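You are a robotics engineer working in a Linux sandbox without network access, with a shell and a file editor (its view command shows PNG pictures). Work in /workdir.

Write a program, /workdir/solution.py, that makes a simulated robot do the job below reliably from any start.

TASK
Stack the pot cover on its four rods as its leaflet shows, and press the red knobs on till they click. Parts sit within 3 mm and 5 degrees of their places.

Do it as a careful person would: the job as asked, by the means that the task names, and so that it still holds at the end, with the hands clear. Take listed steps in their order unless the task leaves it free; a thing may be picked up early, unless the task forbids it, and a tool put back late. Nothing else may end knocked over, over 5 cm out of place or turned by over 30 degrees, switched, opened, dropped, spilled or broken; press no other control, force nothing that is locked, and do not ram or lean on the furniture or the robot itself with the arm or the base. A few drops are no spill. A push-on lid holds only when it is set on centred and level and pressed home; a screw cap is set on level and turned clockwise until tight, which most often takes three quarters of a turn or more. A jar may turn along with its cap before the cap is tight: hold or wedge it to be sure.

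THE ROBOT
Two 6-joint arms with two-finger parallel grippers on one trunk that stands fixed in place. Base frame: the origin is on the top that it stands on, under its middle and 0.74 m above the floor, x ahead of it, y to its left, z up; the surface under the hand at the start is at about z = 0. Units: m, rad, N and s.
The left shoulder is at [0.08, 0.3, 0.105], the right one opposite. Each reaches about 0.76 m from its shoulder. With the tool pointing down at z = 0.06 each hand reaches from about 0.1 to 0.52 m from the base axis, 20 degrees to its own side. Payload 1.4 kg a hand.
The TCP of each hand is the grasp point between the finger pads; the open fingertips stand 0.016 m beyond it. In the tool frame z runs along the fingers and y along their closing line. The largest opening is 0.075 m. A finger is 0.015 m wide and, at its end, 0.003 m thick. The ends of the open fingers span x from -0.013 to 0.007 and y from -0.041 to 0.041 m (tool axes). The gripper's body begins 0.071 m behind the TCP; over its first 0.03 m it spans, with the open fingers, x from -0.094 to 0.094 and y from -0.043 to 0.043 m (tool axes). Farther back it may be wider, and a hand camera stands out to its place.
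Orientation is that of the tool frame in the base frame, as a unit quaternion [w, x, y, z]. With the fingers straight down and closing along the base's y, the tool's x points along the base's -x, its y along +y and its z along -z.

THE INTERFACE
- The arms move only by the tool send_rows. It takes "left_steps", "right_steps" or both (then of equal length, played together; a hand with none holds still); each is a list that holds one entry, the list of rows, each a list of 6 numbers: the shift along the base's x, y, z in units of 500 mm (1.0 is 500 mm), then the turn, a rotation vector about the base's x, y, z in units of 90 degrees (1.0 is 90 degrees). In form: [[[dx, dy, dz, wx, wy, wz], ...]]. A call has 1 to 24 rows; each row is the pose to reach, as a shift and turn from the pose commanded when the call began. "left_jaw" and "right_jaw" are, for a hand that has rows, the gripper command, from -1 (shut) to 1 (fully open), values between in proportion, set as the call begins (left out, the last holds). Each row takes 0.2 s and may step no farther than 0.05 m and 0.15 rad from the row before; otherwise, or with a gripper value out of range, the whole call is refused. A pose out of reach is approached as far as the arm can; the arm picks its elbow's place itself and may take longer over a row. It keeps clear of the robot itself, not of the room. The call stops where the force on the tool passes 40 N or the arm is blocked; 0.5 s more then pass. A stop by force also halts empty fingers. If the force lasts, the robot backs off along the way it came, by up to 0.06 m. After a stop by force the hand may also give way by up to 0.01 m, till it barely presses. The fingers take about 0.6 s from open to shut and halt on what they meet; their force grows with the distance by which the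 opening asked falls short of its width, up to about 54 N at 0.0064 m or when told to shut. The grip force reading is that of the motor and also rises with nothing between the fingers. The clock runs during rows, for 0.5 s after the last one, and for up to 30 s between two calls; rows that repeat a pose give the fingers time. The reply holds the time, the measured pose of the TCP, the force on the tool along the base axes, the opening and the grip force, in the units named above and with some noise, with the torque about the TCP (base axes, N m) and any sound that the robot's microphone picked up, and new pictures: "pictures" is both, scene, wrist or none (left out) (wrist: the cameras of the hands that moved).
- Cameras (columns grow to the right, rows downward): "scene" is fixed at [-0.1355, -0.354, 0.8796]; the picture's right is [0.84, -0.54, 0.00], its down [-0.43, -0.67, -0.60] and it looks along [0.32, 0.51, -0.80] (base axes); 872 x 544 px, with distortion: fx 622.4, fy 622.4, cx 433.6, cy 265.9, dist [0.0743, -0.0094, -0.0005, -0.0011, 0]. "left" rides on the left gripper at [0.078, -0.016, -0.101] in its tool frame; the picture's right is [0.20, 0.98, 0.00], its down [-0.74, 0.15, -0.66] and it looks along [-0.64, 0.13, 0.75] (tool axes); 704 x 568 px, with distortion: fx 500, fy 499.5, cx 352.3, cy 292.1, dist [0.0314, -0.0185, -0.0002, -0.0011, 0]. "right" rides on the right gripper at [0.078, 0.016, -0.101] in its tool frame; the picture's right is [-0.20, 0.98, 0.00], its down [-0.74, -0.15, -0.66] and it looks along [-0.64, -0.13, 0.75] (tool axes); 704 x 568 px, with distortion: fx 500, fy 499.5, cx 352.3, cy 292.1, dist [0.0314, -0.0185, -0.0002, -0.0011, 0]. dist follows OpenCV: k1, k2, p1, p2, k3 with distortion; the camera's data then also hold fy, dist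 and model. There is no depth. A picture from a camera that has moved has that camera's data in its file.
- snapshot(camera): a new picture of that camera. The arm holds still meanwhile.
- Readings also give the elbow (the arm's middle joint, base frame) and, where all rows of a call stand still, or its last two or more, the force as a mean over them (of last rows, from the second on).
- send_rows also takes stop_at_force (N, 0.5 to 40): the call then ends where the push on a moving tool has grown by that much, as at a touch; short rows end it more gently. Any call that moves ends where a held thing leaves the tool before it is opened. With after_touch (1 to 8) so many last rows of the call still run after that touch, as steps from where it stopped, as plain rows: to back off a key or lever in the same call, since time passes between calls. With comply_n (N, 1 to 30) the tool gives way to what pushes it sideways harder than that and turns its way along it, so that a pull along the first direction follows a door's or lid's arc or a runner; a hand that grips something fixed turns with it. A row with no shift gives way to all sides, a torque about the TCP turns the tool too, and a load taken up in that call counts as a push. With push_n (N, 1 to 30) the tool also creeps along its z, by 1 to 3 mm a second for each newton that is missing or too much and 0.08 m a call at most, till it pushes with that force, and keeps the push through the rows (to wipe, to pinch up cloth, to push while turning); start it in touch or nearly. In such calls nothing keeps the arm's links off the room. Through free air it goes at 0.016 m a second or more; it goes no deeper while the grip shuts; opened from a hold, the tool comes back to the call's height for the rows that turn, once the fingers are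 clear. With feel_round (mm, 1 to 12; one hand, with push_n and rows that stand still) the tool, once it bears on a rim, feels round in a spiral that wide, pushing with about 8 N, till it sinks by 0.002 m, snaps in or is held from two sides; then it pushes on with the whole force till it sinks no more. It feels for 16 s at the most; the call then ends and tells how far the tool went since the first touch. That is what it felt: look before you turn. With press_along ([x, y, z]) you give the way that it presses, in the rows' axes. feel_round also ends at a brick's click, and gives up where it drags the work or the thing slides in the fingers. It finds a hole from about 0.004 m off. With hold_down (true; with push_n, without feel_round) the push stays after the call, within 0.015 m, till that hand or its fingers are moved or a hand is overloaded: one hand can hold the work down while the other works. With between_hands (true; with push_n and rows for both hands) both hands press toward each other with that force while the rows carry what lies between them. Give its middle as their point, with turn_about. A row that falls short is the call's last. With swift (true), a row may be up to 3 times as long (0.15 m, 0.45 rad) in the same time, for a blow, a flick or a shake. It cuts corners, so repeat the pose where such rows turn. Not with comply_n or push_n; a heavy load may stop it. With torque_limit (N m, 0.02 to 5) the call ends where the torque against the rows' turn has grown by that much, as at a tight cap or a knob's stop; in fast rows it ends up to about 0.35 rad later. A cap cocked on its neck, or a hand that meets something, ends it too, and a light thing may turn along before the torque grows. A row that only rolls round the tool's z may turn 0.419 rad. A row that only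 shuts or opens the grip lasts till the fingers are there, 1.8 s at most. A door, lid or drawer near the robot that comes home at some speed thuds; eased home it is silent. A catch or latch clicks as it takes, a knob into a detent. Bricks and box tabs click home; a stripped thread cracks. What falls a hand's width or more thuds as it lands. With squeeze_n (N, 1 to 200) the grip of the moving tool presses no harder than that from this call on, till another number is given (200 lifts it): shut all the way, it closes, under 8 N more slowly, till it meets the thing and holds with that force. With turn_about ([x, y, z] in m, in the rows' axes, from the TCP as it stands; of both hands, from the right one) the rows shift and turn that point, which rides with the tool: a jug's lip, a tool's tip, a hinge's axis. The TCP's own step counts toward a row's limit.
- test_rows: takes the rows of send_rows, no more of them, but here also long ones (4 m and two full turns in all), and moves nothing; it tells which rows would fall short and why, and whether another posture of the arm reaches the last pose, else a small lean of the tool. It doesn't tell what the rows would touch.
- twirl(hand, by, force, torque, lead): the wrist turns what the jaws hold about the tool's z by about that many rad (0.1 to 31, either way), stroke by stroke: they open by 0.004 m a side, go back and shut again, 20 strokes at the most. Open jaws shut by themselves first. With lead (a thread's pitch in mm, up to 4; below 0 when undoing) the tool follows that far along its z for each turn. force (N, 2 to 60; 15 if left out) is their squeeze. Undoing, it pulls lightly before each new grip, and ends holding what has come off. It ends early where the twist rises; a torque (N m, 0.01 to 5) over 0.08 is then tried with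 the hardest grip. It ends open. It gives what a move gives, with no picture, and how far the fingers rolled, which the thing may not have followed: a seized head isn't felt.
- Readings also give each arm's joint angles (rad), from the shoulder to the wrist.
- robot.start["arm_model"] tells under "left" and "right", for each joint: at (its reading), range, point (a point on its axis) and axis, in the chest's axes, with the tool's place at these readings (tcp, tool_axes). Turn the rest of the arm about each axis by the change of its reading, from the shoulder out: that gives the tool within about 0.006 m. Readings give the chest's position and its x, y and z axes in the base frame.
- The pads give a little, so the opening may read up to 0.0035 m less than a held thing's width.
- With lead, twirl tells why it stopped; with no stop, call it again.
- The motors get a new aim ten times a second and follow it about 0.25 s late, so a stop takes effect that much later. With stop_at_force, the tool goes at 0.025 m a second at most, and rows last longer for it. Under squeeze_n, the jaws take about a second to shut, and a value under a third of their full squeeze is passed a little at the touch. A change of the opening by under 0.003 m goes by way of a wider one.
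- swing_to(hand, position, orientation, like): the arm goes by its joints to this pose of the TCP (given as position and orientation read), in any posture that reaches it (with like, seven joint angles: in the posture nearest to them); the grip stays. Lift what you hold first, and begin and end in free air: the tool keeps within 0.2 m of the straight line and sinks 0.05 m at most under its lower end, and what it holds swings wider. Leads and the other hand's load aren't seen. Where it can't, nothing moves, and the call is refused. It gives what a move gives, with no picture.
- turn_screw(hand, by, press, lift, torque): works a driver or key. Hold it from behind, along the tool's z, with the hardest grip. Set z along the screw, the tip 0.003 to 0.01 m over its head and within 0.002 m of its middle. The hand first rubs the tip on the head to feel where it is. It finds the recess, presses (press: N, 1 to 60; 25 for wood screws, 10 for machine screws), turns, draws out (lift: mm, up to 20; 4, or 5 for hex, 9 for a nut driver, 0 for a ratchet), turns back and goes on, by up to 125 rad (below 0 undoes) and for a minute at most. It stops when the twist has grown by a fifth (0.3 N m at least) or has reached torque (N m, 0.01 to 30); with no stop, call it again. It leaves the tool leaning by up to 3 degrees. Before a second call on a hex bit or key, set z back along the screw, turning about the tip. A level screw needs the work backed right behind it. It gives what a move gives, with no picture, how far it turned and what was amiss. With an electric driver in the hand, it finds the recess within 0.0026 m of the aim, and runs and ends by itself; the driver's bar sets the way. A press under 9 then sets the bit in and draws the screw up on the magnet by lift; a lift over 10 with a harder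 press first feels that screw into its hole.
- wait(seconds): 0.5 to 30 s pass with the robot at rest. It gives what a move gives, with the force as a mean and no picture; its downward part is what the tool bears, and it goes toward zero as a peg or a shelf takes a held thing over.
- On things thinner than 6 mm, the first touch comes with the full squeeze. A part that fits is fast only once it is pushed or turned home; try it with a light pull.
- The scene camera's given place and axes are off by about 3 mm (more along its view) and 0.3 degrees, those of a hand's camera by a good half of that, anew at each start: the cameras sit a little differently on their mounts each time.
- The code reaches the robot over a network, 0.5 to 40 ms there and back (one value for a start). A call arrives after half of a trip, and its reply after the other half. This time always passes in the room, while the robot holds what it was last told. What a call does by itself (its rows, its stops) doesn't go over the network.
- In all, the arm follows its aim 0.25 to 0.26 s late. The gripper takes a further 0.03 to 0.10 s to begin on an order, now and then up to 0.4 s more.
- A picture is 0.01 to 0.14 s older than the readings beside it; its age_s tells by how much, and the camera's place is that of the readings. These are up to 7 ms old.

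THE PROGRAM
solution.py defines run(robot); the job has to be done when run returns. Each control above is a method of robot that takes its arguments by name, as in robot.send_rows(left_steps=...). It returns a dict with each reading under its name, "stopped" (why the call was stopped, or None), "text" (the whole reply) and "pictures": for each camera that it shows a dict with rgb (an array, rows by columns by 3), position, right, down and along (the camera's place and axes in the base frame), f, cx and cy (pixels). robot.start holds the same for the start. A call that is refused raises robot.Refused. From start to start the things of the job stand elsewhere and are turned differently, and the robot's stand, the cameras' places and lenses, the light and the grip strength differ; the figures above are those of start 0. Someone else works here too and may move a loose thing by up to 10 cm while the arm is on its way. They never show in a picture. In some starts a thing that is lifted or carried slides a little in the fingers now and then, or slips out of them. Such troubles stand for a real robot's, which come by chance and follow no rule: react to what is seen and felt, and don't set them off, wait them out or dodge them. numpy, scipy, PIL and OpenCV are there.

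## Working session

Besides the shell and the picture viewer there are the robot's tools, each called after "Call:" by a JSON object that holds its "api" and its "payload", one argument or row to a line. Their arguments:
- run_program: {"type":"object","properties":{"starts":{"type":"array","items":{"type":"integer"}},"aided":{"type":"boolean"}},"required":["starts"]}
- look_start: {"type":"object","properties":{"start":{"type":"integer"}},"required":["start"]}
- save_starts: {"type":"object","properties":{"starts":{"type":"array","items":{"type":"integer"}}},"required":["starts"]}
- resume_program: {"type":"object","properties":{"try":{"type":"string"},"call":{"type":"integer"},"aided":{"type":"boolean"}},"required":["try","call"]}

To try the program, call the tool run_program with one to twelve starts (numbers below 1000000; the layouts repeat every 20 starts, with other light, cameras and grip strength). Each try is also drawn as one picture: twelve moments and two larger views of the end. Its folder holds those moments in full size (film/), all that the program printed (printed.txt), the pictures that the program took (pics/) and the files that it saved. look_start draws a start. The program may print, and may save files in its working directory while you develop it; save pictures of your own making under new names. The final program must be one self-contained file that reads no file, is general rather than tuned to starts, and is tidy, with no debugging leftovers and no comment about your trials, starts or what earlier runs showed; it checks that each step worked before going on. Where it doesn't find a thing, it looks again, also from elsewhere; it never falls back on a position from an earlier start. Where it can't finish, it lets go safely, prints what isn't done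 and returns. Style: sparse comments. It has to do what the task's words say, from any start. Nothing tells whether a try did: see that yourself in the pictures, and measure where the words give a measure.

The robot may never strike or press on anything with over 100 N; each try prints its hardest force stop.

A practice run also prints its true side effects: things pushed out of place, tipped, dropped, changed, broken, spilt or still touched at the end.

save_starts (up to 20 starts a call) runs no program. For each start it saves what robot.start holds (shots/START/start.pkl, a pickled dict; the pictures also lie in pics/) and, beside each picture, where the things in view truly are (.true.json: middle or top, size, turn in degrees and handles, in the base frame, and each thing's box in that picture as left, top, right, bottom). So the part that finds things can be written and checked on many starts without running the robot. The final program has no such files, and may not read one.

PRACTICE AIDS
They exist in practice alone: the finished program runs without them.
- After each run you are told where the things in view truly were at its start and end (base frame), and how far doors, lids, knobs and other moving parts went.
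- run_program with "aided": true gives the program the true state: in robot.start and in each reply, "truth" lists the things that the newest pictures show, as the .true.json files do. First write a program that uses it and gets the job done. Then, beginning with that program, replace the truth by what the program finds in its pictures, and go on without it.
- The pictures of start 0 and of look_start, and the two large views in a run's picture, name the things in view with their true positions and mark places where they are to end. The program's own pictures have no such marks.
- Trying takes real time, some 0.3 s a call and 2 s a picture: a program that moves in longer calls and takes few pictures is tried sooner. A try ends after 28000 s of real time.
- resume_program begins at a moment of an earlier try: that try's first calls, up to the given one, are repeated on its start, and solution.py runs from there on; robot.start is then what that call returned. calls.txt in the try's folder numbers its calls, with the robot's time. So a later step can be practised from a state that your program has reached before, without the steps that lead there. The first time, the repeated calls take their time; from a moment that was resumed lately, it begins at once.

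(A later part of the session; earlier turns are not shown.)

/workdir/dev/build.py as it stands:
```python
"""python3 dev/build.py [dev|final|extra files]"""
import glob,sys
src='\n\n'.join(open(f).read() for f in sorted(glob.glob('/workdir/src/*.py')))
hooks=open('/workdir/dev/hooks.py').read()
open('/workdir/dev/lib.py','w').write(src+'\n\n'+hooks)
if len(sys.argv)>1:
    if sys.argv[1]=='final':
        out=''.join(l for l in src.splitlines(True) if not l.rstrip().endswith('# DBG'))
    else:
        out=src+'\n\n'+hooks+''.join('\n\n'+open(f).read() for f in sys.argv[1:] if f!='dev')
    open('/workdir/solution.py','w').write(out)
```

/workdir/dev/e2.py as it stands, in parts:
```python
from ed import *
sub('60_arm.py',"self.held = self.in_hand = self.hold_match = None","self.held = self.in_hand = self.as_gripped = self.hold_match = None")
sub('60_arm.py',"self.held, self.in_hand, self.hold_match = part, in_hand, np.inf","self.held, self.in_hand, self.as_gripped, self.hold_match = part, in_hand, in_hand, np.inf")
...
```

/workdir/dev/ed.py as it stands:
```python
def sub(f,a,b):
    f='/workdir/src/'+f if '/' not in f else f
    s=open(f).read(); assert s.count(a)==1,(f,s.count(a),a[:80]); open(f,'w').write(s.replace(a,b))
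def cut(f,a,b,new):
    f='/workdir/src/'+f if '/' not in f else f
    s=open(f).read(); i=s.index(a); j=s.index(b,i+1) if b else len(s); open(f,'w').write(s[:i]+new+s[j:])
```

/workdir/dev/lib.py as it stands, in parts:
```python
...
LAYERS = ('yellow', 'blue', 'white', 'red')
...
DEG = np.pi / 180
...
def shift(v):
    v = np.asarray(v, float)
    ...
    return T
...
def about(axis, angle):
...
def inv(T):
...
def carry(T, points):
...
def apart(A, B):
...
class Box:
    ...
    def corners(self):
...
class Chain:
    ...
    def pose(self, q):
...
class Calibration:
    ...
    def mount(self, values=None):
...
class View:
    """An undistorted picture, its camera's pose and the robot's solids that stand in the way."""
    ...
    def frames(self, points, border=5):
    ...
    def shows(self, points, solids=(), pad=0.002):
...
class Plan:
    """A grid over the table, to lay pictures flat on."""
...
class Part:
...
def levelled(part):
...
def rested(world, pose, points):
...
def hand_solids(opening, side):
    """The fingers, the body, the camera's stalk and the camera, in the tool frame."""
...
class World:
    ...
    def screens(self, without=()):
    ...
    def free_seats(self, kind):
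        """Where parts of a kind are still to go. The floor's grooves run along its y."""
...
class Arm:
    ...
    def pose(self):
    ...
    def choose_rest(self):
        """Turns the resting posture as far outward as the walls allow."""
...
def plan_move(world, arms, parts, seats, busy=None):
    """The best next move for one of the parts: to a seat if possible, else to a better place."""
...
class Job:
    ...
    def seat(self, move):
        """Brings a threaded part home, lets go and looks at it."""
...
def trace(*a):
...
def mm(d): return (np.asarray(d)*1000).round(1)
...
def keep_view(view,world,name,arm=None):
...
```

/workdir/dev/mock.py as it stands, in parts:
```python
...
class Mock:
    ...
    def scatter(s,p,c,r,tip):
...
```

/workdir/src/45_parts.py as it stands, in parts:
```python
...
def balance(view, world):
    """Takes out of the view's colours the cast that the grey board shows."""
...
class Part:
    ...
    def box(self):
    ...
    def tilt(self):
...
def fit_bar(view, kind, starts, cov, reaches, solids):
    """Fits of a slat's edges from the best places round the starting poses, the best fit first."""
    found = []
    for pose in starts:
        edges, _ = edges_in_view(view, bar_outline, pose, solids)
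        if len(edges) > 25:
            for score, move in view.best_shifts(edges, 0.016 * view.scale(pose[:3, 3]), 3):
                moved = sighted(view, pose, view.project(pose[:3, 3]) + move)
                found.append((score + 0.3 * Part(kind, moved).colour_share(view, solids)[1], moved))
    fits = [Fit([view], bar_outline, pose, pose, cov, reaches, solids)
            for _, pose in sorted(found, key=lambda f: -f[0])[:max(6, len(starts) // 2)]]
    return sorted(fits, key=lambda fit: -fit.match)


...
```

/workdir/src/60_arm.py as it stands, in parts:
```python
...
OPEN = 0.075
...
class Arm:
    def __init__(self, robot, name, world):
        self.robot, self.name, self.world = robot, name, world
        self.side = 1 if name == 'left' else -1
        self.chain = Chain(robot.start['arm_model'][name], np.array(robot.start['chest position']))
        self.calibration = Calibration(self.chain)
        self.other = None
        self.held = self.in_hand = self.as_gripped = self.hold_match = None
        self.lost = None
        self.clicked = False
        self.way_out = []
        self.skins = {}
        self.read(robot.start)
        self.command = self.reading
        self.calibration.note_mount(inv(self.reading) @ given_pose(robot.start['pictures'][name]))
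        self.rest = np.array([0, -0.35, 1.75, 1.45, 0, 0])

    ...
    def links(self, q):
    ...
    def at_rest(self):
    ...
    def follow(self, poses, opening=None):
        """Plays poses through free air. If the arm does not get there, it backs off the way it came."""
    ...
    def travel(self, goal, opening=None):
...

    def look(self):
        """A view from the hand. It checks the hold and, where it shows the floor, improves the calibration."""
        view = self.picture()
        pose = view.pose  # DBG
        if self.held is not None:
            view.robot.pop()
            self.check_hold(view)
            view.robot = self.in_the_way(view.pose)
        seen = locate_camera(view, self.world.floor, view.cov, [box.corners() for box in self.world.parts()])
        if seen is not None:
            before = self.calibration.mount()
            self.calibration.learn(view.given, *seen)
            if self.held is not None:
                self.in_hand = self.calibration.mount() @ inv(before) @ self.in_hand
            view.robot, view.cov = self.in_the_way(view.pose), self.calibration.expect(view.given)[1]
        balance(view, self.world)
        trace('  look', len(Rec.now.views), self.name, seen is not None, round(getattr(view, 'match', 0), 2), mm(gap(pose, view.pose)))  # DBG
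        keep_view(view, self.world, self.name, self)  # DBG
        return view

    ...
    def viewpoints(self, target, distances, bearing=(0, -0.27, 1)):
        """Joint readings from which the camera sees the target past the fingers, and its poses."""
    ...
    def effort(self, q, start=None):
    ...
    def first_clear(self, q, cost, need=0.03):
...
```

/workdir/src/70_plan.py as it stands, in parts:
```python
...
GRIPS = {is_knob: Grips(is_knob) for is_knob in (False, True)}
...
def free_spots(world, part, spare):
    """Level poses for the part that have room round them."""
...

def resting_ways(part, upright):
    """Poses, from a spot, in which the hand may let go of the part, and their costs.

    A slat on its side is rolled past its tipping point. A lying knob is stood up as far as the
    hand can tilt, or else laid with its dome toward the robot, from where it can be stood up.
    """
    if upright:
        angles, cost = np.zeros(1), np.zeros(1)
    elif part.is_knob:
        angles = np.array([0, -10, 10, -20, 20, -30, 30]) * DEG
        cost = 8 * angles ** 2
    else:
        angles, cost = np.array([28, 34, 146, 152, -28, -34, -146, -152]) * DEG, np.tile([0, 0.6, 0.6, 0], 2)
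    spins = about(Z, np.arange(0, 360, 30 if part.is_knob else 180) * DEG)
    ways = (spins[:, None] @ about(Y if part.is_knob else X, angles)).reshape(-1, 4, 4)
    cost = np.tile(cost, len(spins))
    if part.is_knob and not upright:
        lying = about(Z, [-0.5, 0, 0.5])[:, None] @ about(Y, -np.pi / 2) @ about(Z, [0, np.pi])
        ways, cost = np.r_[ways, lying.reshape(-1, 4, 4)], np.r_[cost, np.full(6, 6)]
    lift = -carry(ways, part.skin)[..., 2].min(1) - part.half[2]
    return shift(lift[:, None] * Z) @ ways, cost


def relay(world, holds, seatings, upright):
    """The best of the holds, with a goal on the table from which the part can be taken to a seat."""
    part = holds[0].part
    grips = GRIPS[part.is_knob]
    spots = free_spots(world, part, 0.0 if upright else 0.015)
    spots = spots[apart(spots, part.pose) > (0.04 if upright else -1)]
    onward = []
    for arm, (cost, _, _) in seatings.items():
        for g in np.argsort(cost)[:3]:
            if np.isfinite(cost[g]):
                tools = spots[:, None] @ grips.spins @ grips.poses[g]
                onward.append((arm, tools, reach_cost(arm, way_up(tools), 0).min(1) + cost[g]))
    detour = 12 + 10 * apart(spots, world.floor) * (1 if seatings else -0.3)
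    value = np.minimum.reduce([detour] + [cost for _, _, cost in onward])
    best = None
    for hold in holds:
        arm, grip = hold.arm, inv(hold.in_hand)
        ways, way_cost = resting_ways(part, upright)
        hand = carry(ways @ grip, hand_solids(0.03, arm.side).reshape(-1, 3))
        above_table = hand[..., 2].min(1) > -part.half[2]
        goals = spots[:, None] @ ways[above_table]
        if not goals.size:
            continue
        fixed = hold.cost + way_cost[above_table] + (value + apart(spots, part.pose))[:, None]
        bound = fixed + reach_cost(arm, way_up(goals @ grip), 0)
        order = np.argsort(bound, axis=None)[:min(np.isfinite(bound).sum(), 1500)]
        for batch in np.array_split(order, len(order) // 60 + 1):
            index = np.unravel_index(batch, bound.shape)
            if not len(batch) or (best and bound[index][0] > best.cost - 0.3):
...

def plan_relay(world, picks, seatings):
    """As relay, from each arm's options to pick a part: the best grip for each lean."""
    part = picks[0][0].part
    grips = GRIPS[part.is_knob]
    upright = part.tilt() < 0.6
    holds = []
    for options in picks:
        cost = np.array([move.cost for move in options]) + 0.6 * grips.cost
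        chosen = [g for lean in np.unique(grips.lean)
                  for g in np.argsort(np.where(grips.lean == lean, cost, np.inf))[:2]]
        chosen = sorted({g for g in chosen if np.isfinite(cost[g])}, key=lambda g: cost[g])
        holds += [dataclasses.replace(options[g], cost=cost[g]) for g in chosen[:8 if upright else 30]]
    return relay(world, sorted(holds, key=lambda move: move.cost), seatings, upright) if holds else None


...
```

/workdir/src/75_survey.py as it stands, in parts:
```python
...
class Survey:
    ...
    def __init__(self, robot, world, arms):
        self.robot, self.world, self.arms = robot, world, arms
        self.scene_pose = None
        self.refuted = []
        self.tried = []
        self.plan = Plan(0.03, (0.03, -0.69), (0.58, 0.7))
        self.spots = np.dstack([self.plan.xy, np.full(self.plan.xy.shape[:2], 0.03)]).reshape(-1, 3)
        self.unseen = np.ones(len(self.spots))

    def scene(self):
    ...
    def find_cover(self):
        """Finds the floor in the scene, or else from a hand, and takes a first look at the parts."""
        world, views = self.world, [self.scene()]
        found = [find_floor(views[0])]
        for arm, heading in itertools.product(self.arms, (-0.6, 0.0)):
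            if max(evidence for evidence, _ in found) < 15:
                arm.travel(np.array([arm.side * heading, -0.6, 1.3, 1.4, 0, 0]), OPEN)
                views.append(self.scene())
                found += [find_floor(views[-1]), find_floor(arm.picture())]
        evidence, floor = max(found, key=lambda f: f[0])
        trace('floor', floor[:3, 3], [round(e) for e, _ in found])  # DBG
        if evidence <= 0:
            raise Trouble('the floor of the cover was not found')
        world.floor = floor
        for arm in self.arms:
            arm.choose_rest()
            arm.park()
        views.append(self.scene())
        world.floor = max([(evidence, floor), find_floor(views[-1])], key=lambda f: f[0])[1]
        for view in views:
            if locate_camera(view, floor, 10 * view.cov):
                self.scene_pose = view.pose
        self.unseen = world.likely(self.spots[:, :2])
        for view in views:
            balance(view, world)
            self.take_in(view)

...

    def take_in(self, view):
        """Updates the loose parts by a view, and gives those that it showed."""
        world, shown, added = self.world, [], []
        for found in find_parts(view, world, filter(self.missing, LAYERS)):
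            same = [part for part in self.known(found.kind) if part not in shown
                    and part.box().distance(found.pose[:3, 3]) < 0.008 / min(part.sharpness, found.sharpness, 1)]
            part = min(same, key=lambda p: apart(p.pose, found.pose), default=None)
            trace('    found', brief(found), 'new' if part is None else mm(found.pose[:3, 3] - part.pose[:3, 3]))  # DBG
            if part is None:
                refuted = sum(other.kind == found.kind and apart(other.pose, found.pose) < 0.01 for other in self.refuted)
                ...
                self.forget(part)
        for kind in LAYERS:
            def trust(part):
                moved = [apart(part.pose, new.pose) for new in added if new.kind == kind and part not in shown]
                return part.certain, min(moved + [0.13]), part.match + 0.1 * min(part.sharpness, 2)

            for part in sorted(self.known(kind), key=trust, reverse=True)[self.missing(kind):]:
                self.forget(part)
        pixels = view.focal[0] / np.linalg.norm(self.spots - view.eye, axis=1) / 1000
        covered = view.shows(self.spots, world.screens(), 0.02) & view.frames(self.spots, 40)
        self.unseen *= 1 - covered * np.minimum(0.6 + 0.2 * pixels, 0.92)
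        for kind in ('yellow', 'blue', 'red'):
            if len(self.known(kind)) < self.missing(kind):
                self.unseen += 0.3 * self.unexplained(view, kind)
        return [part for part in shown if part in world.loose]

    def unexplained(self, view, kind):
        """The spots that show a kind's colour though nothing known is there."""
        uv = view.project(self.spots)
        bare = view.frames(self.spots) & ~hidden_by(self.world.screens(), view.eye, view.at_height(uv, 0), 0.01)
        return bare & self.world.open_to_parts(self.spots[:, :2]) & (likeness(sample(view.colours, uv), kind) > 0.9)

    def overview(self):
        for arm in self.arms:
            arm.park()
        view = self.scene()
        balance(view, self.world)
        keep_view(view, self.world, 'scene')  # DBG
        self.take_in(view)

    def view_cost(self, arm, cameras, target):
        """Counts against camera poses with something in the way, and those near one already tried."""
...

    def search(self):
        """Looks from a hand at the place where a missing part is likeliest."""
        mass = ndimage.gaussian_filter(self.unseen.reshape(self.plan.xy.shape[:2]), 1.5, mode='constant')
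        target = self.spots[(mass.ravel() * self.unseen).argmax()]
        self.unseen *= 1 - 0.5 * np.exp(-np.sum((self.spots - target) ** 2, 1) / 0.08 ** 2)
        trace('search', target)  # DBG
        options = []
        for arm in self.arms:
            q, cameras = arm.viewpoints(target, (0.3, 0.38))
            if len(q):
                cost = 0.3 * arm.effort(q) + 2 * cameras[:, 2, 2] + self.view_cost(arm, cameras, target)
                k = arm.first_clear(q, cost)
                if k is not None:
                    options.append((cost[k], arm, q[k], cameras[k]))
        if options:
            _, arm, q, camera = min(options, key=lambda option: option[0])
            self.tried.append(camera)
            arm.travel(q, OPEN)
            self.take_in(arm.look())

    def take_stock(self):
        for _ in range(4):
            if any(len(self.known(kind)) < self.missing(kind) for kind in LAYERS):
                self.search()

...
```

```bash
cd /workdir && python3 - <<'E'
import sys; sys.path.insert(0,'dev')
from ed import *
sub('45_parts.py','''[:max(6, len(starts) // 2)]]''','''[:max(9, len(starts) // 2)]]''')

sub('75_survey.py','''        self.plan = Plan(0.03, (0.03, -0.69), (0.58, 0.7))
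        self.spots = np.dstack([self.plan.xy, np.full(self.plan.xy.shape[:2], 0.03)]).reshape(-1, 3)
        self.unseen = np.ones(len(self.spots))
''','''        self.spots = np.array(list(itertools.product(np.arange(0.03, 0.58, 0.03), np.arange(-0.69, 0.7, 0.03), [0.03])))
        self.unseen = np.ones(len(self.spots))
        self.overseen = np.zeros(len(self.spots))
        self.random = np.random.default_rng(0)
''')
sub('75_survey.py','''        for view in views:
            balance(view, world)
            self.take_in(view)
''','''        for view in views:
            balance(view, world)
            self.take_in(view, fixed=True)
''')
sub('75_survey.py','''    def take_in(self, view):
        """Updates the loose parts by a view, and gives those that it showed."""''','''    def take_in(self, view, fixed=False):
        """Updates the loose parts by a view from a hand or the fixed camera, and gives those that it showed."""''')
cut('75_survey.py','''        pixels = view.focal[0] / np.linalg.norm(self.spots - view.eye, axis=1) / 1000''','''        for kind in ('yellow', 'blue', 'red'):''','''        if fixed:
            self.overseen = 1.7 * self.coverage(view)
        else:
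            self.unseen *= 1 - self.coverage(view)
''')
sub('75_survey.py','''    def unexplained(self, view, kind):''','''    def coverage(self, view):
        """For each spot, the chance that the view reveals a part there."""
        pixels = view.focal[0] / np.linalg.norm(self.spots - view.eye, axis=1) / 1000
        covered = view.shows(self.spots, self.world.screens(), 0.012) & view.frames(self.spots, 35 * pixels[:, None])
        return covered * np.minimum(0.6 * pixels, 0.9)

    def unexplained(self, view, kind):''')
sub('75_survey.py','''        keep_view(view, self.world, 'scene')  # DBG
        self.take_in(view)''','''        keep_view(view, self.world, 'scene')  # DBG
        self.take_in(view, fixed=True)''')
cut('75_survey.py','''    def search(self):''','''    def take_stock(self):''','''    def search(self):
        """Looks from where a hand sees most of the places at which a missing part may lie."""
        chance = self.unseen * np.maximum(1 - self.overseen, 0.2) + 1e-9
        options = []
        for target, arm in itertools.product(self.random.choice(self.spots, 10, p=chance / chance.sum()), self.arms):
            q, cameras = arm.viewpoints(target, (0.28, 0.35, 0.42), (self.random.uniform(-0.3, 0.3), -0.3, 1))
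            cost = self.view_cost(arm, cameras, target) + 2 * cameras[:, 2, 2]
            for k in {arm.first_clear(q, cost + 3 * self.random.random(len(q))) for _ in range(4)} - {None}:
                gain = chance @ self.coverage(arm.preview(q[k], cameras[k]))
                options.append((gain / (6 + arm.effort(q[k])), arm, q[k]))
        if options:
            gain, arm, q = max(options, key=lambda option: option[0])
            trace('search', arm.name, round(gain * (6 + arm.effort(q)), 1), 'of', round(chance.sum(), 1))  # DBG
            arm.travel(q, OPEN)
            self.take_in(arm.look())

''')
sub('75_survey.py','''            gain, arm, q = max(options, key=lambda option: option[0])
            trace('search', arm.name, round(gain * (6 + arm.effort(q)), 1),''','''            _, arm, q = max(options, key=lambda option: option[0])
            trace('search', arm.name, round(_ * (6 + arm.effort(q)), 1),''')
sub('60_arm.py','''    def look(self):
        """A view from the hand.''','''    def preview(self, q, camera):
        """The outlook that the open hand's camera would have at these joint readings."""
        self.outlook.pose = camera
        self.outlook.robot = [box.corners() for box in self.other.at_rest() + self.links(q)[:2]]
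        self.outlook.robot += list(carry(camera @ inv(self.calibration.mount()), hand_solids(OPEN, self.side)[:-2]))
        return self.outlook

    def look(self):
        """A view from the hand.''')
sub('60_arm.py','''        self.rest = np.array([0, -0.35''','''        self.outlook = View(robot.start['pictures'][name], None, None, [])
        self.rest = np.array([0, -0.35''')

cut('70_plan.py','''def resting_ways(part, upright):''','''    onward = []''','''def resting_ways(part, righting):
    """Poses, from a spot, in which the hand may let go of the part, and their costs.

    To be righted, a slat is rolled past its tipping point, and a knob is stood up as far as the hand can tilt.
    """
    if not righting:
        angles, cost = np.zeros(1), np.zeros(1)
    elif part.is_knob:
        angles = np.array([0, -10, 10, -20, 20, -30, 30]) * DEG
        cost = 8 * angles ** 2
    else:
        angles, cost = np.array([28, 34, 146, 152, -28, -34, -146, -152]) * DEG, np.tile([0, 0.6, 0.6, 0], 2)
    spins = about(Z, np.arange(0, 360, 30 if part.is_knob else 180) * DEG)
    ways = (spins[:, None] @ about(Y if part.is_knob else X, angles)).reshape(-1, 4, 4)
    lift = -carry(ways, part.skin)[..., 2].min(1) - part.half[2]
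    return shift(lift[:, None] * Z) @ ways, np.tile(cost, len(spins))


def best_relay(world, holds, spots, righting, next_grips):
    """The best of the holds, with a goal at one of the spots. next_grips has each arm's costs of the grips to follow."""
    part = holds[0].part
    grips = GRIPS[part.is_knob]
''')
sub('70_plan.py','''    for arm, (cost, _, _) in seatings.items():
        for g in np.argsort(cost)[:3]:''','''    for arm, cost in next_grips.items():
        for g in np.argsort(cost)[:3]:''')
sub('70_plan.py','''(1 if seatings else -0.3)''','''(1 if next_grips else -0.3)''')
sub('70_plan.py','''    best = None
    for hold in holds:
        arm, grip = hold.arm, inv(hold.in_hand)
        ways, way_cost = resting_ways(part, upright)
        hand = carry(ways @ grip, hand_solids(0.03, arm.side).reshape(-1, 3))
        above_table = hand[..., 2].min(1) > -part.half[2]
''','''    ways, way_cost = resting_ways(part, righting)
    best = None
    for hold in holds:
        arm, grip = hold.arm, inv(hold.in_hand)
        hand = carry(spots[0] @ ways @ grip, hand_solids(0.03, arm.side).reshape(-1, 3))
        above_table = hand[..., 2].min(1) > spots[0, 2, 3] - part.half[2]
''')
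sub('70_plan.py','''def plan_relay(world, picks, seatings):''','''def relay(world, holds, seatings, upright):
    """The best of the holds, with a goal on the table from which the part can be taken on toward a seat."""
    part, arm = holds[0].part, holds[0].arm
    spots = free_spots(world, part, 0.0 if upright else 0.015)
    spots = spots[apart(spots, part.pose) > (0.04 if upright else -1)]
    if not len(spots):
        return None
    move = best_relay(world, holds, spots, not upright, {a: cost for a, (cost, _, _) in seatings.items()})
    if move is None and part.is_knob and not upright:
        # The knob is laid down again where it can be gripped from its dome's side, and so be stood up.
        lying = (spots[::2, None] @ about(Z, np.arange(0, 360, 30) * DEG) @ about(Y, np.pi / 2)).reshape(-1, 4, 4)
        cost = np.where(np.abs(GRIPS[True].lean + 50 * DEG) < 0.01, GRIPS[True].cost, np.inf)
        move = best_relay(world, holds, lying, False, {arm: cost, arm.other: cost})
    return move


def plan_relay(world, picks, seatings):''')
E
python3 dev/build.py; cat dev/mock.py; cat dev/par.sh
```

```text
"""Kinematic stand-in for the robot, with mocked perception: tests the logic only."""
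from tplan import *
import lib
class Refused(Exception): pass
class Mock:
    Refused=Refused
    def __init__(s,seed,faults):
        s.rng=rng=np.random.default_rng(seed);s.W,A=world_of(seed%20,rng);s.A={a.name:a for a in A};s.start=A[0].robot.start;s.t=0;s.faults=faults;s.notes=[]
        W=s.W
        if seed>=100: W.loose=[]
        for k in LAYERS:
            while sum(p.kind==k for p in W.loose)<len(W.free_seats(k)):
                p=Part(k,None);s.scatter(p,np.r_[.32,W.floor[1,3]],[.19,.38],.15);W.loose.append(p)
        for a in A: a.calibration.values=rng.normal(size=24)*Calibration.SPREAD*.8;a.jaw=.075
        s.worst=1
    def scatter(s,p,c,r,tip):
        W=s.W
        for k in range(2000):
            T=shift([*(c+s.rng.uniform(-1,1,2)*r*(1+k/200)),.03])@about(Z,s.rng.uniform(0,7))
            if s.rng.random()<tip: T=T@about(X,np.pi/2)
            if T[0,3]<.13: continue
            T=min(leanings(W,T,p.skin),key=lambda T:unrest(W,T[None],p.skin)[0]);P=carry(T,p.skin)
            boxes=W.cover()+W.parts([p])+[W.leaflet()]+W.MAST+[a.at_rest()[0] for a in s.A.values()]
            if unrest(W,T[None],p.skin)[0]<.002 and min(b.distance(P).min() for b in boxes)>.012 and min(np.linalg.norm(T[:2,3]-a.chain.base[:2]) for a in s.A.values())>.125: p.pose=T;return
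    def pic(s,cam):
        p=dict(s.start['pictures'][cam]);p['rgb']=p['rgb']*0
        if cam!='scene':
            a=s.A[cam];T=a.command@a.calibration.given_mount
            p.update(position=T[:3,3],right=T[:3,0],down=T[:3,1],along=T[:3,2])
        return {cam:p}
    def snapshot(s,camera): return dict(pictures=s.pic(camera))
    def send_rows(s,**kw):
        n='left' if 'left_steps' in kw else 'right';a=s.A[n];W=s.W;rows=np.array(kw[n+'_steps'][0])*([.5]*3+[np.pi/2]*3);stopped=None;text=''
        P=np.array([a.command]+[nudged(a.command,r) for r in rows]);d=gap(P[:-1],P[1:])
        assert len(rows)<=24 and np.linalg.norm(d[:,:3],axis=1).max()<=.05 and np.linalg.norm(d[:,3:],axis=1).max()<=.15,(len(rows),d)
        if n+'_jaw' in kw:
            w=(kw[n+'_jaw']+1)/2*.075
            if w<.02 and not a.held:
                for p in W.loose:
                    if p.box().distance(carry(a.pose,[[0,0,.012]]))[0]<0: a.held=p;a.in_hand=inv(a.pose)@p.pose;W.loose.remove(p);break
                if a.held:
                    H=a.in_hand;k=np.abs(H[1,:3]).argmax();v=H[:3,k]*np.sign(H[1,k])
                    if p.is_knob: v=unit(Y-H[:3,2]*H[1,2])
                    a.in_hand=nudged(H,np.r_[0,-H[1,3],0,np.cross(v,Y)])
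            elif w>.03 and a.held:
                p=a.held;a.held=None;p.pose=a.pose@a.in_hand
                if any(apart(p.pose,t.pose)<.003 for t in W.free_seats(p.kind)): W.stacked.append(p)
                else:
                    if p.tilt()<.7: p.pose=levelled(p)
                    p.pose=rested(W,p.pose,p.skin);W.loose.append(p)
            a.opening=.026 if a.held else w
        for T in P[1:]:
            q,sl=a.chain.solve(T)
            if sl<-.005: s.notes.append(f'limit {sl:.3f}')
            if 'stop_at_force' in kw:
                low=(a.calibration.tool(q)@a.in_hand)[2,3] if a.held and a.held.is_knob else carry(a.calibration.tool(q),[[0,0,.016]])[0,2]-KNOB_HALF if a.opening<.01 else 1
                if .1<low<.1313: T=shift((.1313-low)*Z)@T;q=a.chain.solve(T)[0];stopped='force';text='sound: a click'
            a.command=T;a.q=q;s.t+=.4 if 'stop_at_force' in kw else .2
            r=a.room(q[None],a.opening)[0]
            if r<-.004: s.notes.append(f'touch {r*1000:.0f}');trace('TOUCH',r)
            if a.held and s.faults and 'stop_at_force' not in kw and len(rows)>2:
                if s.rng.random()<.02: a.in_hand=nudged(a.in_hand,s.rng.normal(size=6)*[.003,0,.002,0,.07,0]);trace('SLIDE')
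                if s.rng.random()<.004: p=a.held;a.held=None;a.opening=0;s.scatter(p,a.pose[:2,3],.05,.5);W.loose.append(p);stopped='left';trace('SLIP')
            if stopped: break
        if s.faults and len(rows)>2 and 'stop_at_force' not in kw and W.loose and s.rng.random()<.02:
            p=min(W.loose,key=lambda p:apart(p.pose,a.pose));s.scatter(p,p.pose[:2,3],.07,0);trace('MOVED',p.kind)
        s.t+=.5
        r=dict(time_s=s.t,stopped=stopped,heard=text,pictures=s.pic(n) if 'pictures' in kw else {})
        for m,b in s.A.items():
            j=np.zeros(7);j[b.chain.used]=b.q*b.chain.sign+b.chain.zero
            r.update({m+'_joint angles':j,m+'_position':b.command[:3,3],m+'_gripper_width':b.opening,m+'_force':[0,0,0]})
        s.now=a
        return r
def install(M):
    lib.find_floor=lambda v:(99,M.W.floor)
    def locate(view,floor,cov,solids=()):
        if view.size[0]>800: return None
        view.pose=M.now.pose@M.now.calibration.mount()
        return view.pose,np.diag([1e7]*3+[1e6]*3)
    lib.locate_camera=locate
    def find(view,world,kinds=LAYERS):
        out=[]
        for p in M.W.loose:
            sh=view.shows(carry(p.pose,p.skin),M.W.screens([p])).mean()
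            if sh>.6: out.append(Part(p.kind,p.pose.copy(),.8,view.scale(p.pose[:3,3])/1000*sh*sh))
        return out
    lib.find_parts=find
    def share(self,view,solids=()):
        return view.shows(carry(self.pose,self.skin),solids).mean(),float(any(p.kind==self.kind and apart(p.pose,self.pose)<.015 for p in M.W.loose+M.W.stacked))
    Part.colour_share=share
    def refit(view,part,pose,cov,solids):
        f=R();a=M.now;f.share=1;pose=pose[0]
        c=[p.pose for p in M.W.loose+M.W.stacked if p.kind==part.kind]+[shift([9,9,9])]
        if a.held: c=[view.pose@inv(a.calibration.mount())@a.in_hand]
        T=min(c,key=lambda T:apart(T,pose));f.match=.8*(apart(T,pose)<.012)
        if part.is_knob: f.pose=nudged(pose,np.r_[T[:3,3]-pose[:3,3],np.cross(pose[:3,2],T[:3,2])])
        else: f.pose=min([T]+[T@about(x,np.pi) for x in (X,Y,Z)],key=lambda T:np.linalg.norm(gap(T,pose)))
        return f
    lib.refit=refit
    lib.fit_held=lambda view,part,tool,H,m:refit(view,part,[tool@H],None,None)
if __name__=='__main__':
    for seed in eval(sys.argv[1]):
        VERBOSE[0]=len(sys.argv)>2
        M=Mock(seed,40<=seed<100 or seed>=200);install(M);t0=time.time();msgs=[]
        lib.print=(lambda *a:(msgs.append(' '.join(map(str,a))),VERBOSE[0] and print(*a)))
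        rec=Rec(M);lib._run(rec)
        print(seed,len(M.W.stacked),'sim',round(M.t),'cpu',round(time.time()-t0),'pics',len(rec.views),M.notes[:4],[] if VERBOSE[0] else [m.replace('Trouble: ','')[:60] for m in msgs[:-1]][:6],flush=True)
#!/bin/bash
# par.sh script argA argB
export OMP_NUM_THREADS=1 OPENBLAS_NUM_THREADS=1
cd /workdir; (timeout 560 python3 $1 $2 > /tmp/a.txt 2>&1 &  timeout 560 python3 $1 $3 > /tmp/b.txt 2>&1; wait); cat /tmp/a.txt /tmp/b.txt; date
```

```bash
cd /workdir && sed -n 1,30p dev/tplan.py; cat > dev/tlie.py <<'E'
"""Lying knobs anywhere: how many moves till the seat."""
from mock import *
kind=sys.argv[2] if len(sys.argv)>2 else 'red'
for seed in eval(sys.argv[1]):
    M=Mock(100+seed,False);W=M.W;A=list(M.A.values());W.loose=[]
    for a in A: a.choose_rest()
    for k in LAYERS[:LAYERS.index(kind)]: W.stacked+=W.free_seats(k)
    p=Part(kind,None);M.scatter(p,np.r_[.3,W.floor[1,3]],[.22,.42],1);W.loose=[p];out=[];t0=time.time()
    if seed==0: W.floor=shift([.3164,-.1486,0]);W.stacked=[];[W.stacked.extend(W.free_seats(k)) for k in LAYERS[:3]];p.pose=shift([.1313,-.0327,.013])@about(Z,2.5)@about(Y,np.pi/2)
    first=f'{mm(p.pose[:2,3])} axis {np.arctan2(p.pose[1,2],p.pose[0,2])/DEG:.0f} floor {W.floor[1,3]:.2f}'
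    for n in range(5):
        m=plan_move(W,A,[p],W.free_seats(kind))
        if m is None: out.append('NONE');break
        if m.seat: out.append('seat');break
        p.pose=m.goal;out.append(f'{m.arm.name[0]}{p.tilt()/DEG:.0f}@{mm(p.pose[:2,3])}c{m.cost:.1f}')
        if p.tilt()<.7: p.pose=rested(W,levelled(p),p.skin)
    print(seed,first,out,round(time.time()-t0),flush=True)
E
bash dev/par.sh dev/tlie.py "range(0,30)" "range(30,60)"
```

```text
from u import *
from lib import *
import time
class R: pass
def world_of(s,rng,jit=0):
    r=R();r.start=pickle.load(open(f'shots/{s}/start.pkl','rb'));seen={}
    for c in ['scene','left','right']:
        for t in json.load(open(f'shots/{s}/pics/000_{c}.true.json'))['things']: seen[(t['name'],tuple(t['centre']))]=t
    W=World();A=[Arm(r,n,W) for n in('left','right')];A[0].other=A[1];A[1].other=A[0]
    W.floor=shift([*[t for t in seen.values() if t['name']=='pot cover floor'][0]['centre'][:2],0])
    for t in seen.values():
        T=shift(t['centre'])@about(Z,t['yaw']*DEG)
        if t['name']=='post knob': W.loose.append(Part('red',T@about(Z,rng.uniform(0,7))@about(Y,t['tilt']*DEG)))
        elif t['name'].endswith('slat'):
            p=Part(t['name'].split()[0],T)
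            if t['tilt']==90: p.pose=T@about(X,np.pi/2)
            elif t['tilt']>0: p.pose=leanings(W,T,p.skin)[:2][-1]
            W.loose.append(p)
    for a in A: a.choose_rest()
    return W,A
if __name__=='__main__':
  for s in eval(sys.argv[1]):
    W,A=world_of(s%20,np.random.default_rng(s));out=[];t0=time.time();busy=None
    for kind in LAYERS:
        seats=seats_of(W,kind)
        for it in range(12):
            parts=[p for p in W.loose if p.kind==kind]
            if not parts: break
            m=plan_move(W,A,parts,seats,busy)
            if m is None: out.append('FAIL '+kind+str([p.pose[:3,3] for p in parts]));W.stacked+=seats;W.loose=[p for p in W.loose if p not in parts];break
0 [131.3 -32.7] axis 143 floor -0.15 ['r90@[160.  30.]c4.9', 'r10@[250.  30.]c3.2', 'seat'] 3
1 [375.1  76.4] axis -48 floor -0.15 ['r20@[250.  60.]c5.0', 'seat'] 2
2 [326.  287.8] axis 33 floor 0.15 ['l20@[250. -60.]c4.4', 'seat'] 2
3 [461.4  66.5] axis -32 floor -0.15 ['r30@[250.  60.]c10.0', 'seat'] 2
4 [ 257.8 -454.5] axis 6 floor -0.05 ['r30@[ 340. -390.]c6.0', 'seat'] 2
5 [ 188.  -347.7] axis -50 floor -0.10 ['r0@[250. 120.]c5.7', 'seat'] 2
6 [212.3 -25.1] axis 130 floor -0.15 ['l10@[250.  30.]c2.6', 'seat'] 2
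7 [268.5 480.1] axis -81 floor 0.25 ['l20@[310. 510.]c3.4', 'seat'] 1
8 [209.  270.4] axis 163 floor -0.15 ['l90@[160. 180.]c3.4', 'l20@[250.  60.]c4.0', 'seat'] 3
9 [ 330.7 -467.7] axis -85 floor -0.10 ['r30@[ 310. -420.]c5.3', 'seat'] 1
10 [ 133.  -460.6] axis 119 floor -0.15 ['r90@[ 160. -450.]c3.4', 'r10@[ 250. -450.]c3.5', 'seat'] 2
11 [140.6 105.8] axis 126 floor 0.05 ['l20@[250. 390.]c4.6', 'seat'] 2
12 [ 448.3 -339.8] axis -108 floor -0.15 ['r10@[ 430. -330.]c2.9', 'seat'] 2
13 [397.3  -5.5] axis 120 floor -0.15 ['l10@[250.  30.]c3.2', 'seat'] 2
14 [ 442.1 -507.6] axis 71 floor -0.15 ['r10@[ 280. -480.]c3.5', 'seat'] 2
15 [489.7 383.4] axis 43 floor 0.15 ['l90@[160.   0.]c3.8', 'r10@[250. -30.]c3.1', 'seat'] 3
16 [276.4 356.4] axis 45 floor 0.00 ['l20@[280. 330.]c4.3', 'seat'] 1
17 [211.2 170.3] axis -147 floor -0.15 ['r10@[130.  60.]c2.9', 'seat'] 2
18 [447.9 -76.1] axis 167 floor -0.05 ['r30@[ 340. -210.]c8.9', 'seat'] 2
19 [166.3 209.3] axis 8 floor -0.05 ['l20@[340. 120.]c3.4', 'seat'] 2
20 [ 250.5 -124.7] axis 180 floor 0.15 ['l10@[250. -30.]c2.9', 'seat'] 2
21 [ 458.6 -361.3] axis -25 floor -0.15 ['r90@[160.   0.]c3.7', 'l10@[250.  30.]c3.1', 'seat'] 3
22 [352. 554.] axis 168 floor 0.15 ['l20@[370. 480.]c5.3', 'seat'] 1
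23 [ 159.3 -146.7] axis 175 floor -0.15 ['r10@[250.  30.]c3.6', 'seat'] 2
24 [ 277.  -292.9] axis 168 floor -0.05 ['r20@[ 280. -360.]c3.8', 'seat'] 2
25 [457.2  84. ] axis -79 floor -0.10 ['r20@[280.  90.]c6.0', 'seat'] 2
26 [505.6  26.2] axis -49 floor -0.15 ['l90@[250. 150.]c4.1', 'r10@[130.  60.]c2.7', 'seat'] 3
27 [266.9 448.1] axis 15 floor 0.25 ['l30@[340. 480.]c5.6', 'seat'] 1
28 [411.7  23.1] axis 35 floor -0.15 ['l20@[310.  30.]c5.2', 'seat'] 2
29 [312.2 314.8] axis 39 floor -0.10 ['l20@[430. 240.]c4.4', 'seat'] 1
30 [ 225.5 -447.5] axis -78 floor -0.15 ['r20@[ 340. -480.]c4.3', 'seat'] 2
31 [439.8 110.8] axis 120 floor 0.05 ['l30@[340. 210.]c7.2', 'seat'] 2
32 [ 429.1 -469.4] axis 5 floor -0.15 ['r90@[160.   0.]c3.8', 'l10@[250.  60.]c3.0', 'seat'] 3
33 [439.8 202.1] axis 109 floor -0.15 ['l10@[430. 180.]c3.1', 'seat'] 2
34 [235.1  74.3] axis 160 floor -0.15 ['l10@[250.  60.]c3.1', 'seat'] 2
35 [ 288.3 -108.3] axis -30 floor 0.15 ['r20@[250. -30.]c3.5', 'seat'] 2
36 [ 390.2 -176. ] axis 86 floor 0.00 ['r90@[ 160. -150.]c3.4', 'l10@[250. 180.]c3.9', 'seat'] 3
37 [368.4 113. ] axis -46 floor -0.15 ['r20@[250.  60.]c5.1', 'seat'] 2
38 [294.9 301.8] axis 16 floor -0.05 ['l30@[340. 120.]c5.3', 'seat'] 2
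39 [481.7 310.4] axis 65 floor -0.05 ['l20@[340. 120.]c5.6', 'seat'] 2
40 [ 421.4 -230.1] axis 140 floor 0.15 ['r10@[250. -60.]c3.3', 'seat'] 2
41 [ 427.7 -117.7] axis -135 floor -0.15 ['NONE'] 1
42 [436.2 370.5] axis -118 floor 0.15 ['l30@[400. 330.]c6.6', 'seat'] 1
43 [213.4  53.1] axis -41 floor -0.15 ['r20@[250.  30.]c4.1', 'seat'] 2
44 [484.2  18.6] axis 72 floor -0.05 ['l20@[250. 120.]c6.0', 'seat'] 2
45 [ 396.5 -502.3] axis -80 floor -0.10 ['r20@[ 310. -420.]c5.7', 'seat'] 1
46 [259.6 265.1] axis 128 floor -0.15 ['l20@[250.  90.]c4.2', 'seat'] 2
47 [219.4 369.5] axis -62 floor 0.25 ['l30@[250. 420.]c10.1', 'seat'] 1
48 [493.1 119. ] axis -14 floor -0.15 ['l90@[280. 120.]c3.5', 'r10@[280.  90.]c3.5', 'seat'] 3
49 [ 217.6 -256.1] axis -53 floor -0.10 ['r20@[ 400. -270.]c3.4', 'seat'] 1
50 [258.8  -4. ] axis 29 floor -0.15 ['l20@[250.  30.]c3.6', 'seat'] 2
51 [ 381.  -129.5] axis -76 floor 0.05 ['r10@[ 370. -120.]c2.9', 'seat'] 2
52 [423.2 162. ] axis 64 floor -0.15 ['l20@[250.  30.]c4.0', 'seat'] 2
53 [ 464.6 -505.4] axis -26 floor -0.15 ['r90@[160.   0.]c3.8', 'l10@[250.  30.]c3.0', 'seat'] 3
54 [ 448.8 -476.9] axis -69 floor -0.15 ['r30@[ 340. -480.]c7.0', 'seat'] 1
55 [335.7 322.6] axis 53 floor 0.15 ['l20@[250. -60.]c4.4', 'seat'] 2
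56 [ 423.9 -218.2] axis 170 floor 0.00 ['r10@[ 280. -300.]c2.9', 'seat'] 2
57 [336.9 265.1] axis -39 floor -0.15 ['l20@[310.  30.]c4.3', 'seat'] 2
58 [262.1 135.1] axis -104 floor -0.05 ['r20@[250. 120.]c5.6', 'seat'] 2
59 [404.3 268.9] axis 88 floor -0.05 ['l10@[400. 270.]c2.6', 'seat'] 1
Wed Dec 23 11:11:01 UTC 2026
```

```bash
cd /workdir && bash dev/par.sh dev/mock.py "[5,14,17,41,42,43,101]" "[2,9,16,44,46,49,102]"
```

```text
5 10 sim 371 cpu 32 pics 77 ['touch -4'] []
14 10 sim 325 cpu 33 pics 71 [] []
17 10 sim 372 cpu 33 pics 77 [] []
41 10 sim 321 cpu 35 pics 71 [] ['the knob has left the fingers.']
42 10 sim 341 cpu 34 pics 71 [] ['the blue slat is no longer where it was seen.', 'the blue slat is not where it was seen.']
43 8 sim 363 cpu 30 pics 81 ['touch -4', 'touch -4'] ['the blue slat has left the fingers.', 'the blue slat has left the fingers.', 'the white slat is not where it was seen.']
101 10 sim 311 cpu 23 pics 70 [] []
2 10 sim 312 cpu 30 pics 68 [] []
9 10 sim 313 cpu 31 pics 69 [] []
16 10 sim 331 cpu 30 pics 71 [] []
44 10 sim 340 cpu 32 pics 72 [] ['the blue slat is no longer where it was seen.', 'the knob is not where it was seen.']
46 10 sim 405 cpu 55 pics 83 ['touch -5'] ['the blue slat has left the fingers.', 'the knob has left the fingers.']
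49 10 sim 388 cpu 30 pics 83 [] ['the knob has left the fingers.', 'the knob has left the fingers.']
102 10 sim 310 cpu 35 pics 68 [] []
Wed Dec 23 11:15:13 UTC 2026
```

```bash
cd /workdir && python3 dev/mock.py "[43]" v > /tmp/o.txt; grep -v "    found\|settle\|at grasp\|look .* True\|gripped\|pre-grasp" /tmp/o.txt | cut -c1-150 | tail -52
```

```text
[180 t=260]   ease [ 0. -0.  0. -0.  0. -0.] [0 0 0]
[184 t=266]   in hand 0.8 1 [-0.  -0.1  0.  -1.3 -0.2 -2.1]
[186 t=267]   in hand 0.8 1 [-0.  0. -0. -0.  0.  0.]
[188 t=269]   in hand 0.8 1 [-0. -0. -0.  0. -0. -0.]
[189 t=270]   ease [ 0. -0.  0. -0.  0. -0.] [0 0 0]
[190 t=272]   ease [-0. -0.  0. -0.  0. -0.] [0 0 0]
[193 t=275]   on rods 0.8 1 1.0 [ 0.  0. -0.  0. -0.  0.]
[193 t=275] plan ('right', 'red [ 407. -391.   26.] yaw -147 tilt 0 m 0.80 s 1.70', 'seat', 'lean', 20, array([-3.4,  0. ,  5.7]), 0.2, array([251. , 
[195 t=279] plan ('right', 'red [ 407. -391.   26.] yaw -147 tilt 0 m 0.80 s 2.61', 'seat', 'lean', 20, array([-3.4,  0. ,  5.7]), 0.2, array([251. , 
[199 t=284]   ease [-0. -0. -0. -0.  0. -0.] [0 0 0]
[201 t=286] SLIDE
[203 t=291]   in hand 0.8 1 [ 1.7 -0.1 -6.8  0.9 27.4 -0.3]
[205 t=292]   in hand 0.8 1 [ 2.1  0.4 -2.6  0.   0.  -0. ]
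[207 t=294]   in hand 0.8 1 [ 2.1  0.4 -2.6  0.  -0.  -0. ]
[208 t=295]   ease [ 0. -0.  0. -0.  0. -0.] [0 0 0]
[209 t=296]    stopped: force
[209 t=296]    sound: heard sound: a click
[209 t=296]   ease [ 0.1  0.1 -3.3 -0.   0.  -0. ] [0 0 0]
[212 t=299]   on rods 0.0 1 1.0 [ -0.6  -3.  -90.    0.   -0.    0. ]
[212 t=299] plan ('right', 'red [251.1  19.2  25.5] yaw 49 tilt 0 m 0.80 s 1.22', 'seat', 'lean', 20, array([-3.4,  0. ,  5.7]), 0.4, array([379. , -8
[214 t=301] plan ('right', 'red [251.1  19.2  25.5] yaw 49 tilt 0 m 0.80 s 2.56', 'seat', 'lean', 20, array([-3.4,  0. ,  5.7]), 0.4, array([379. , -8
[218 t=306]   ease [ 0. -0.  0. -0.  0. -0.] [0 0 0]
[222 t=311]   in hand 0.8 1 [-0.  -0.1 -0.   0.8 -0.1 -0.3]
[224 t=312]   in hand 0.8 1 [-0. -0.  0.  0. -0. -0.]
[226 t=314]   in hand 0.8 1 [-0. -0.  0. -0. -0.  0.]
[227 t=315]    stopped: force
[227 t=315]    sound: heard sound: a click
[227 t=315]   ease [ 0. -0. -0. -0.  0. -0.] [0 0 0]
[230 t=317]   on rods 0.8 1 1.0 [ 0.  0. -0.  0. -0.  0.]
[230 t=317] plan ('right', 'red [ 177. -432.   14.] yaw 179 tilt 0 m 0.80 s 2.39', 'seat', 'lean', 10, array([-2.7,  0. ,  5.6]), 0.6, array([ 251. , 
[232 t=321] plan ('right', 'red [ 177. -432.   14.] yaw 179 tilt 0 m 0.80 s 2.58', 'seat', 'lean', 10, array([-2.7,  0. ,  5.6]), 0.6, array([ 251. , 
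[236 t=326]   ease [-0. -0. -0. -0.  0. -0.] [0 0 0]
[240 t=331]   in hand 0.8 1 [-0.  -0.1 -0.   0.4 -0.  -0.1]
[242 t=333]   in hand 0.8 1 [-0. -0.  0.  0. -0. -0.]
[244 t=334]   in hand 0.8 1 [-0. -0.  0. -0.  0.  0.]
[245 t=336]    stopped: force
[245 t=336]    sound: heard sound: a click
[245 t=336]   ease [ 0. -0. -0. -0.  0. -0.] [0 0 0]
[248 t=338]   on rods 0.8 1 1.0 [ 0.  0. -0.  0. -0.  0.]
[248 t=338] plan ('right', 'red [344. 126.  26.] yaw -139 tilt 0 m 0.80 s 2.53', 'seat', 'lean', 30, array([-4.,  0.,  6.]), 1.0, array([ 379. , -214.
[250 t=341] plan ('right', 'red [344. 126.  26.] yaw -139 tilt 0 m 0.80 s 2.52', 'seat', 'lean', 30, array([-4.,  0.,  6.]), 1.0, array([ 379. , -214.
[254 t=346]   ease [ 0. -0. -0. -0.  0. -0.] [0 0 0]
[256 t=348] SLIDE
[258 t=352]   in hand 0.8 1 [-6.6 -0.1  3.8  1.2 30.2 -0.7]
[260 t=353]   in hand 0.8 1 [-2.6 -0.5  3.2  0.   0.  -0. ]
[262 t=355]   in hand 0.8 1 [-2.6 -0.5  3.2  0.   0.  -0. ]
[263 t=356]    stopped: force
[263 t=356]    sound: heard sound: a click
[263 t=356]   ease [ 0.1 -0.  -1.4 -0.   0.  -0. ] [0 0 0]
[266 t=359]   on rods 0.0 1 1.0 [  1.4   3.6 -90.    0.   -0.    0. ]
The pot cover is stacked.
43 8 sim 363 cpu 34 pics 81 ['touch -4', 'touch -4'] []
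```

```bash
cd /workdir && sed -i 's/s.t>900/s.t>1100/' dev/hooks.py && python3 dev/build.py dev && python3 -c "import solution" && rm -rf /tmp/white && df -h /workdir | tail -1
```

```text
/dev/vda        252G  2.7G   79G   4% /
```

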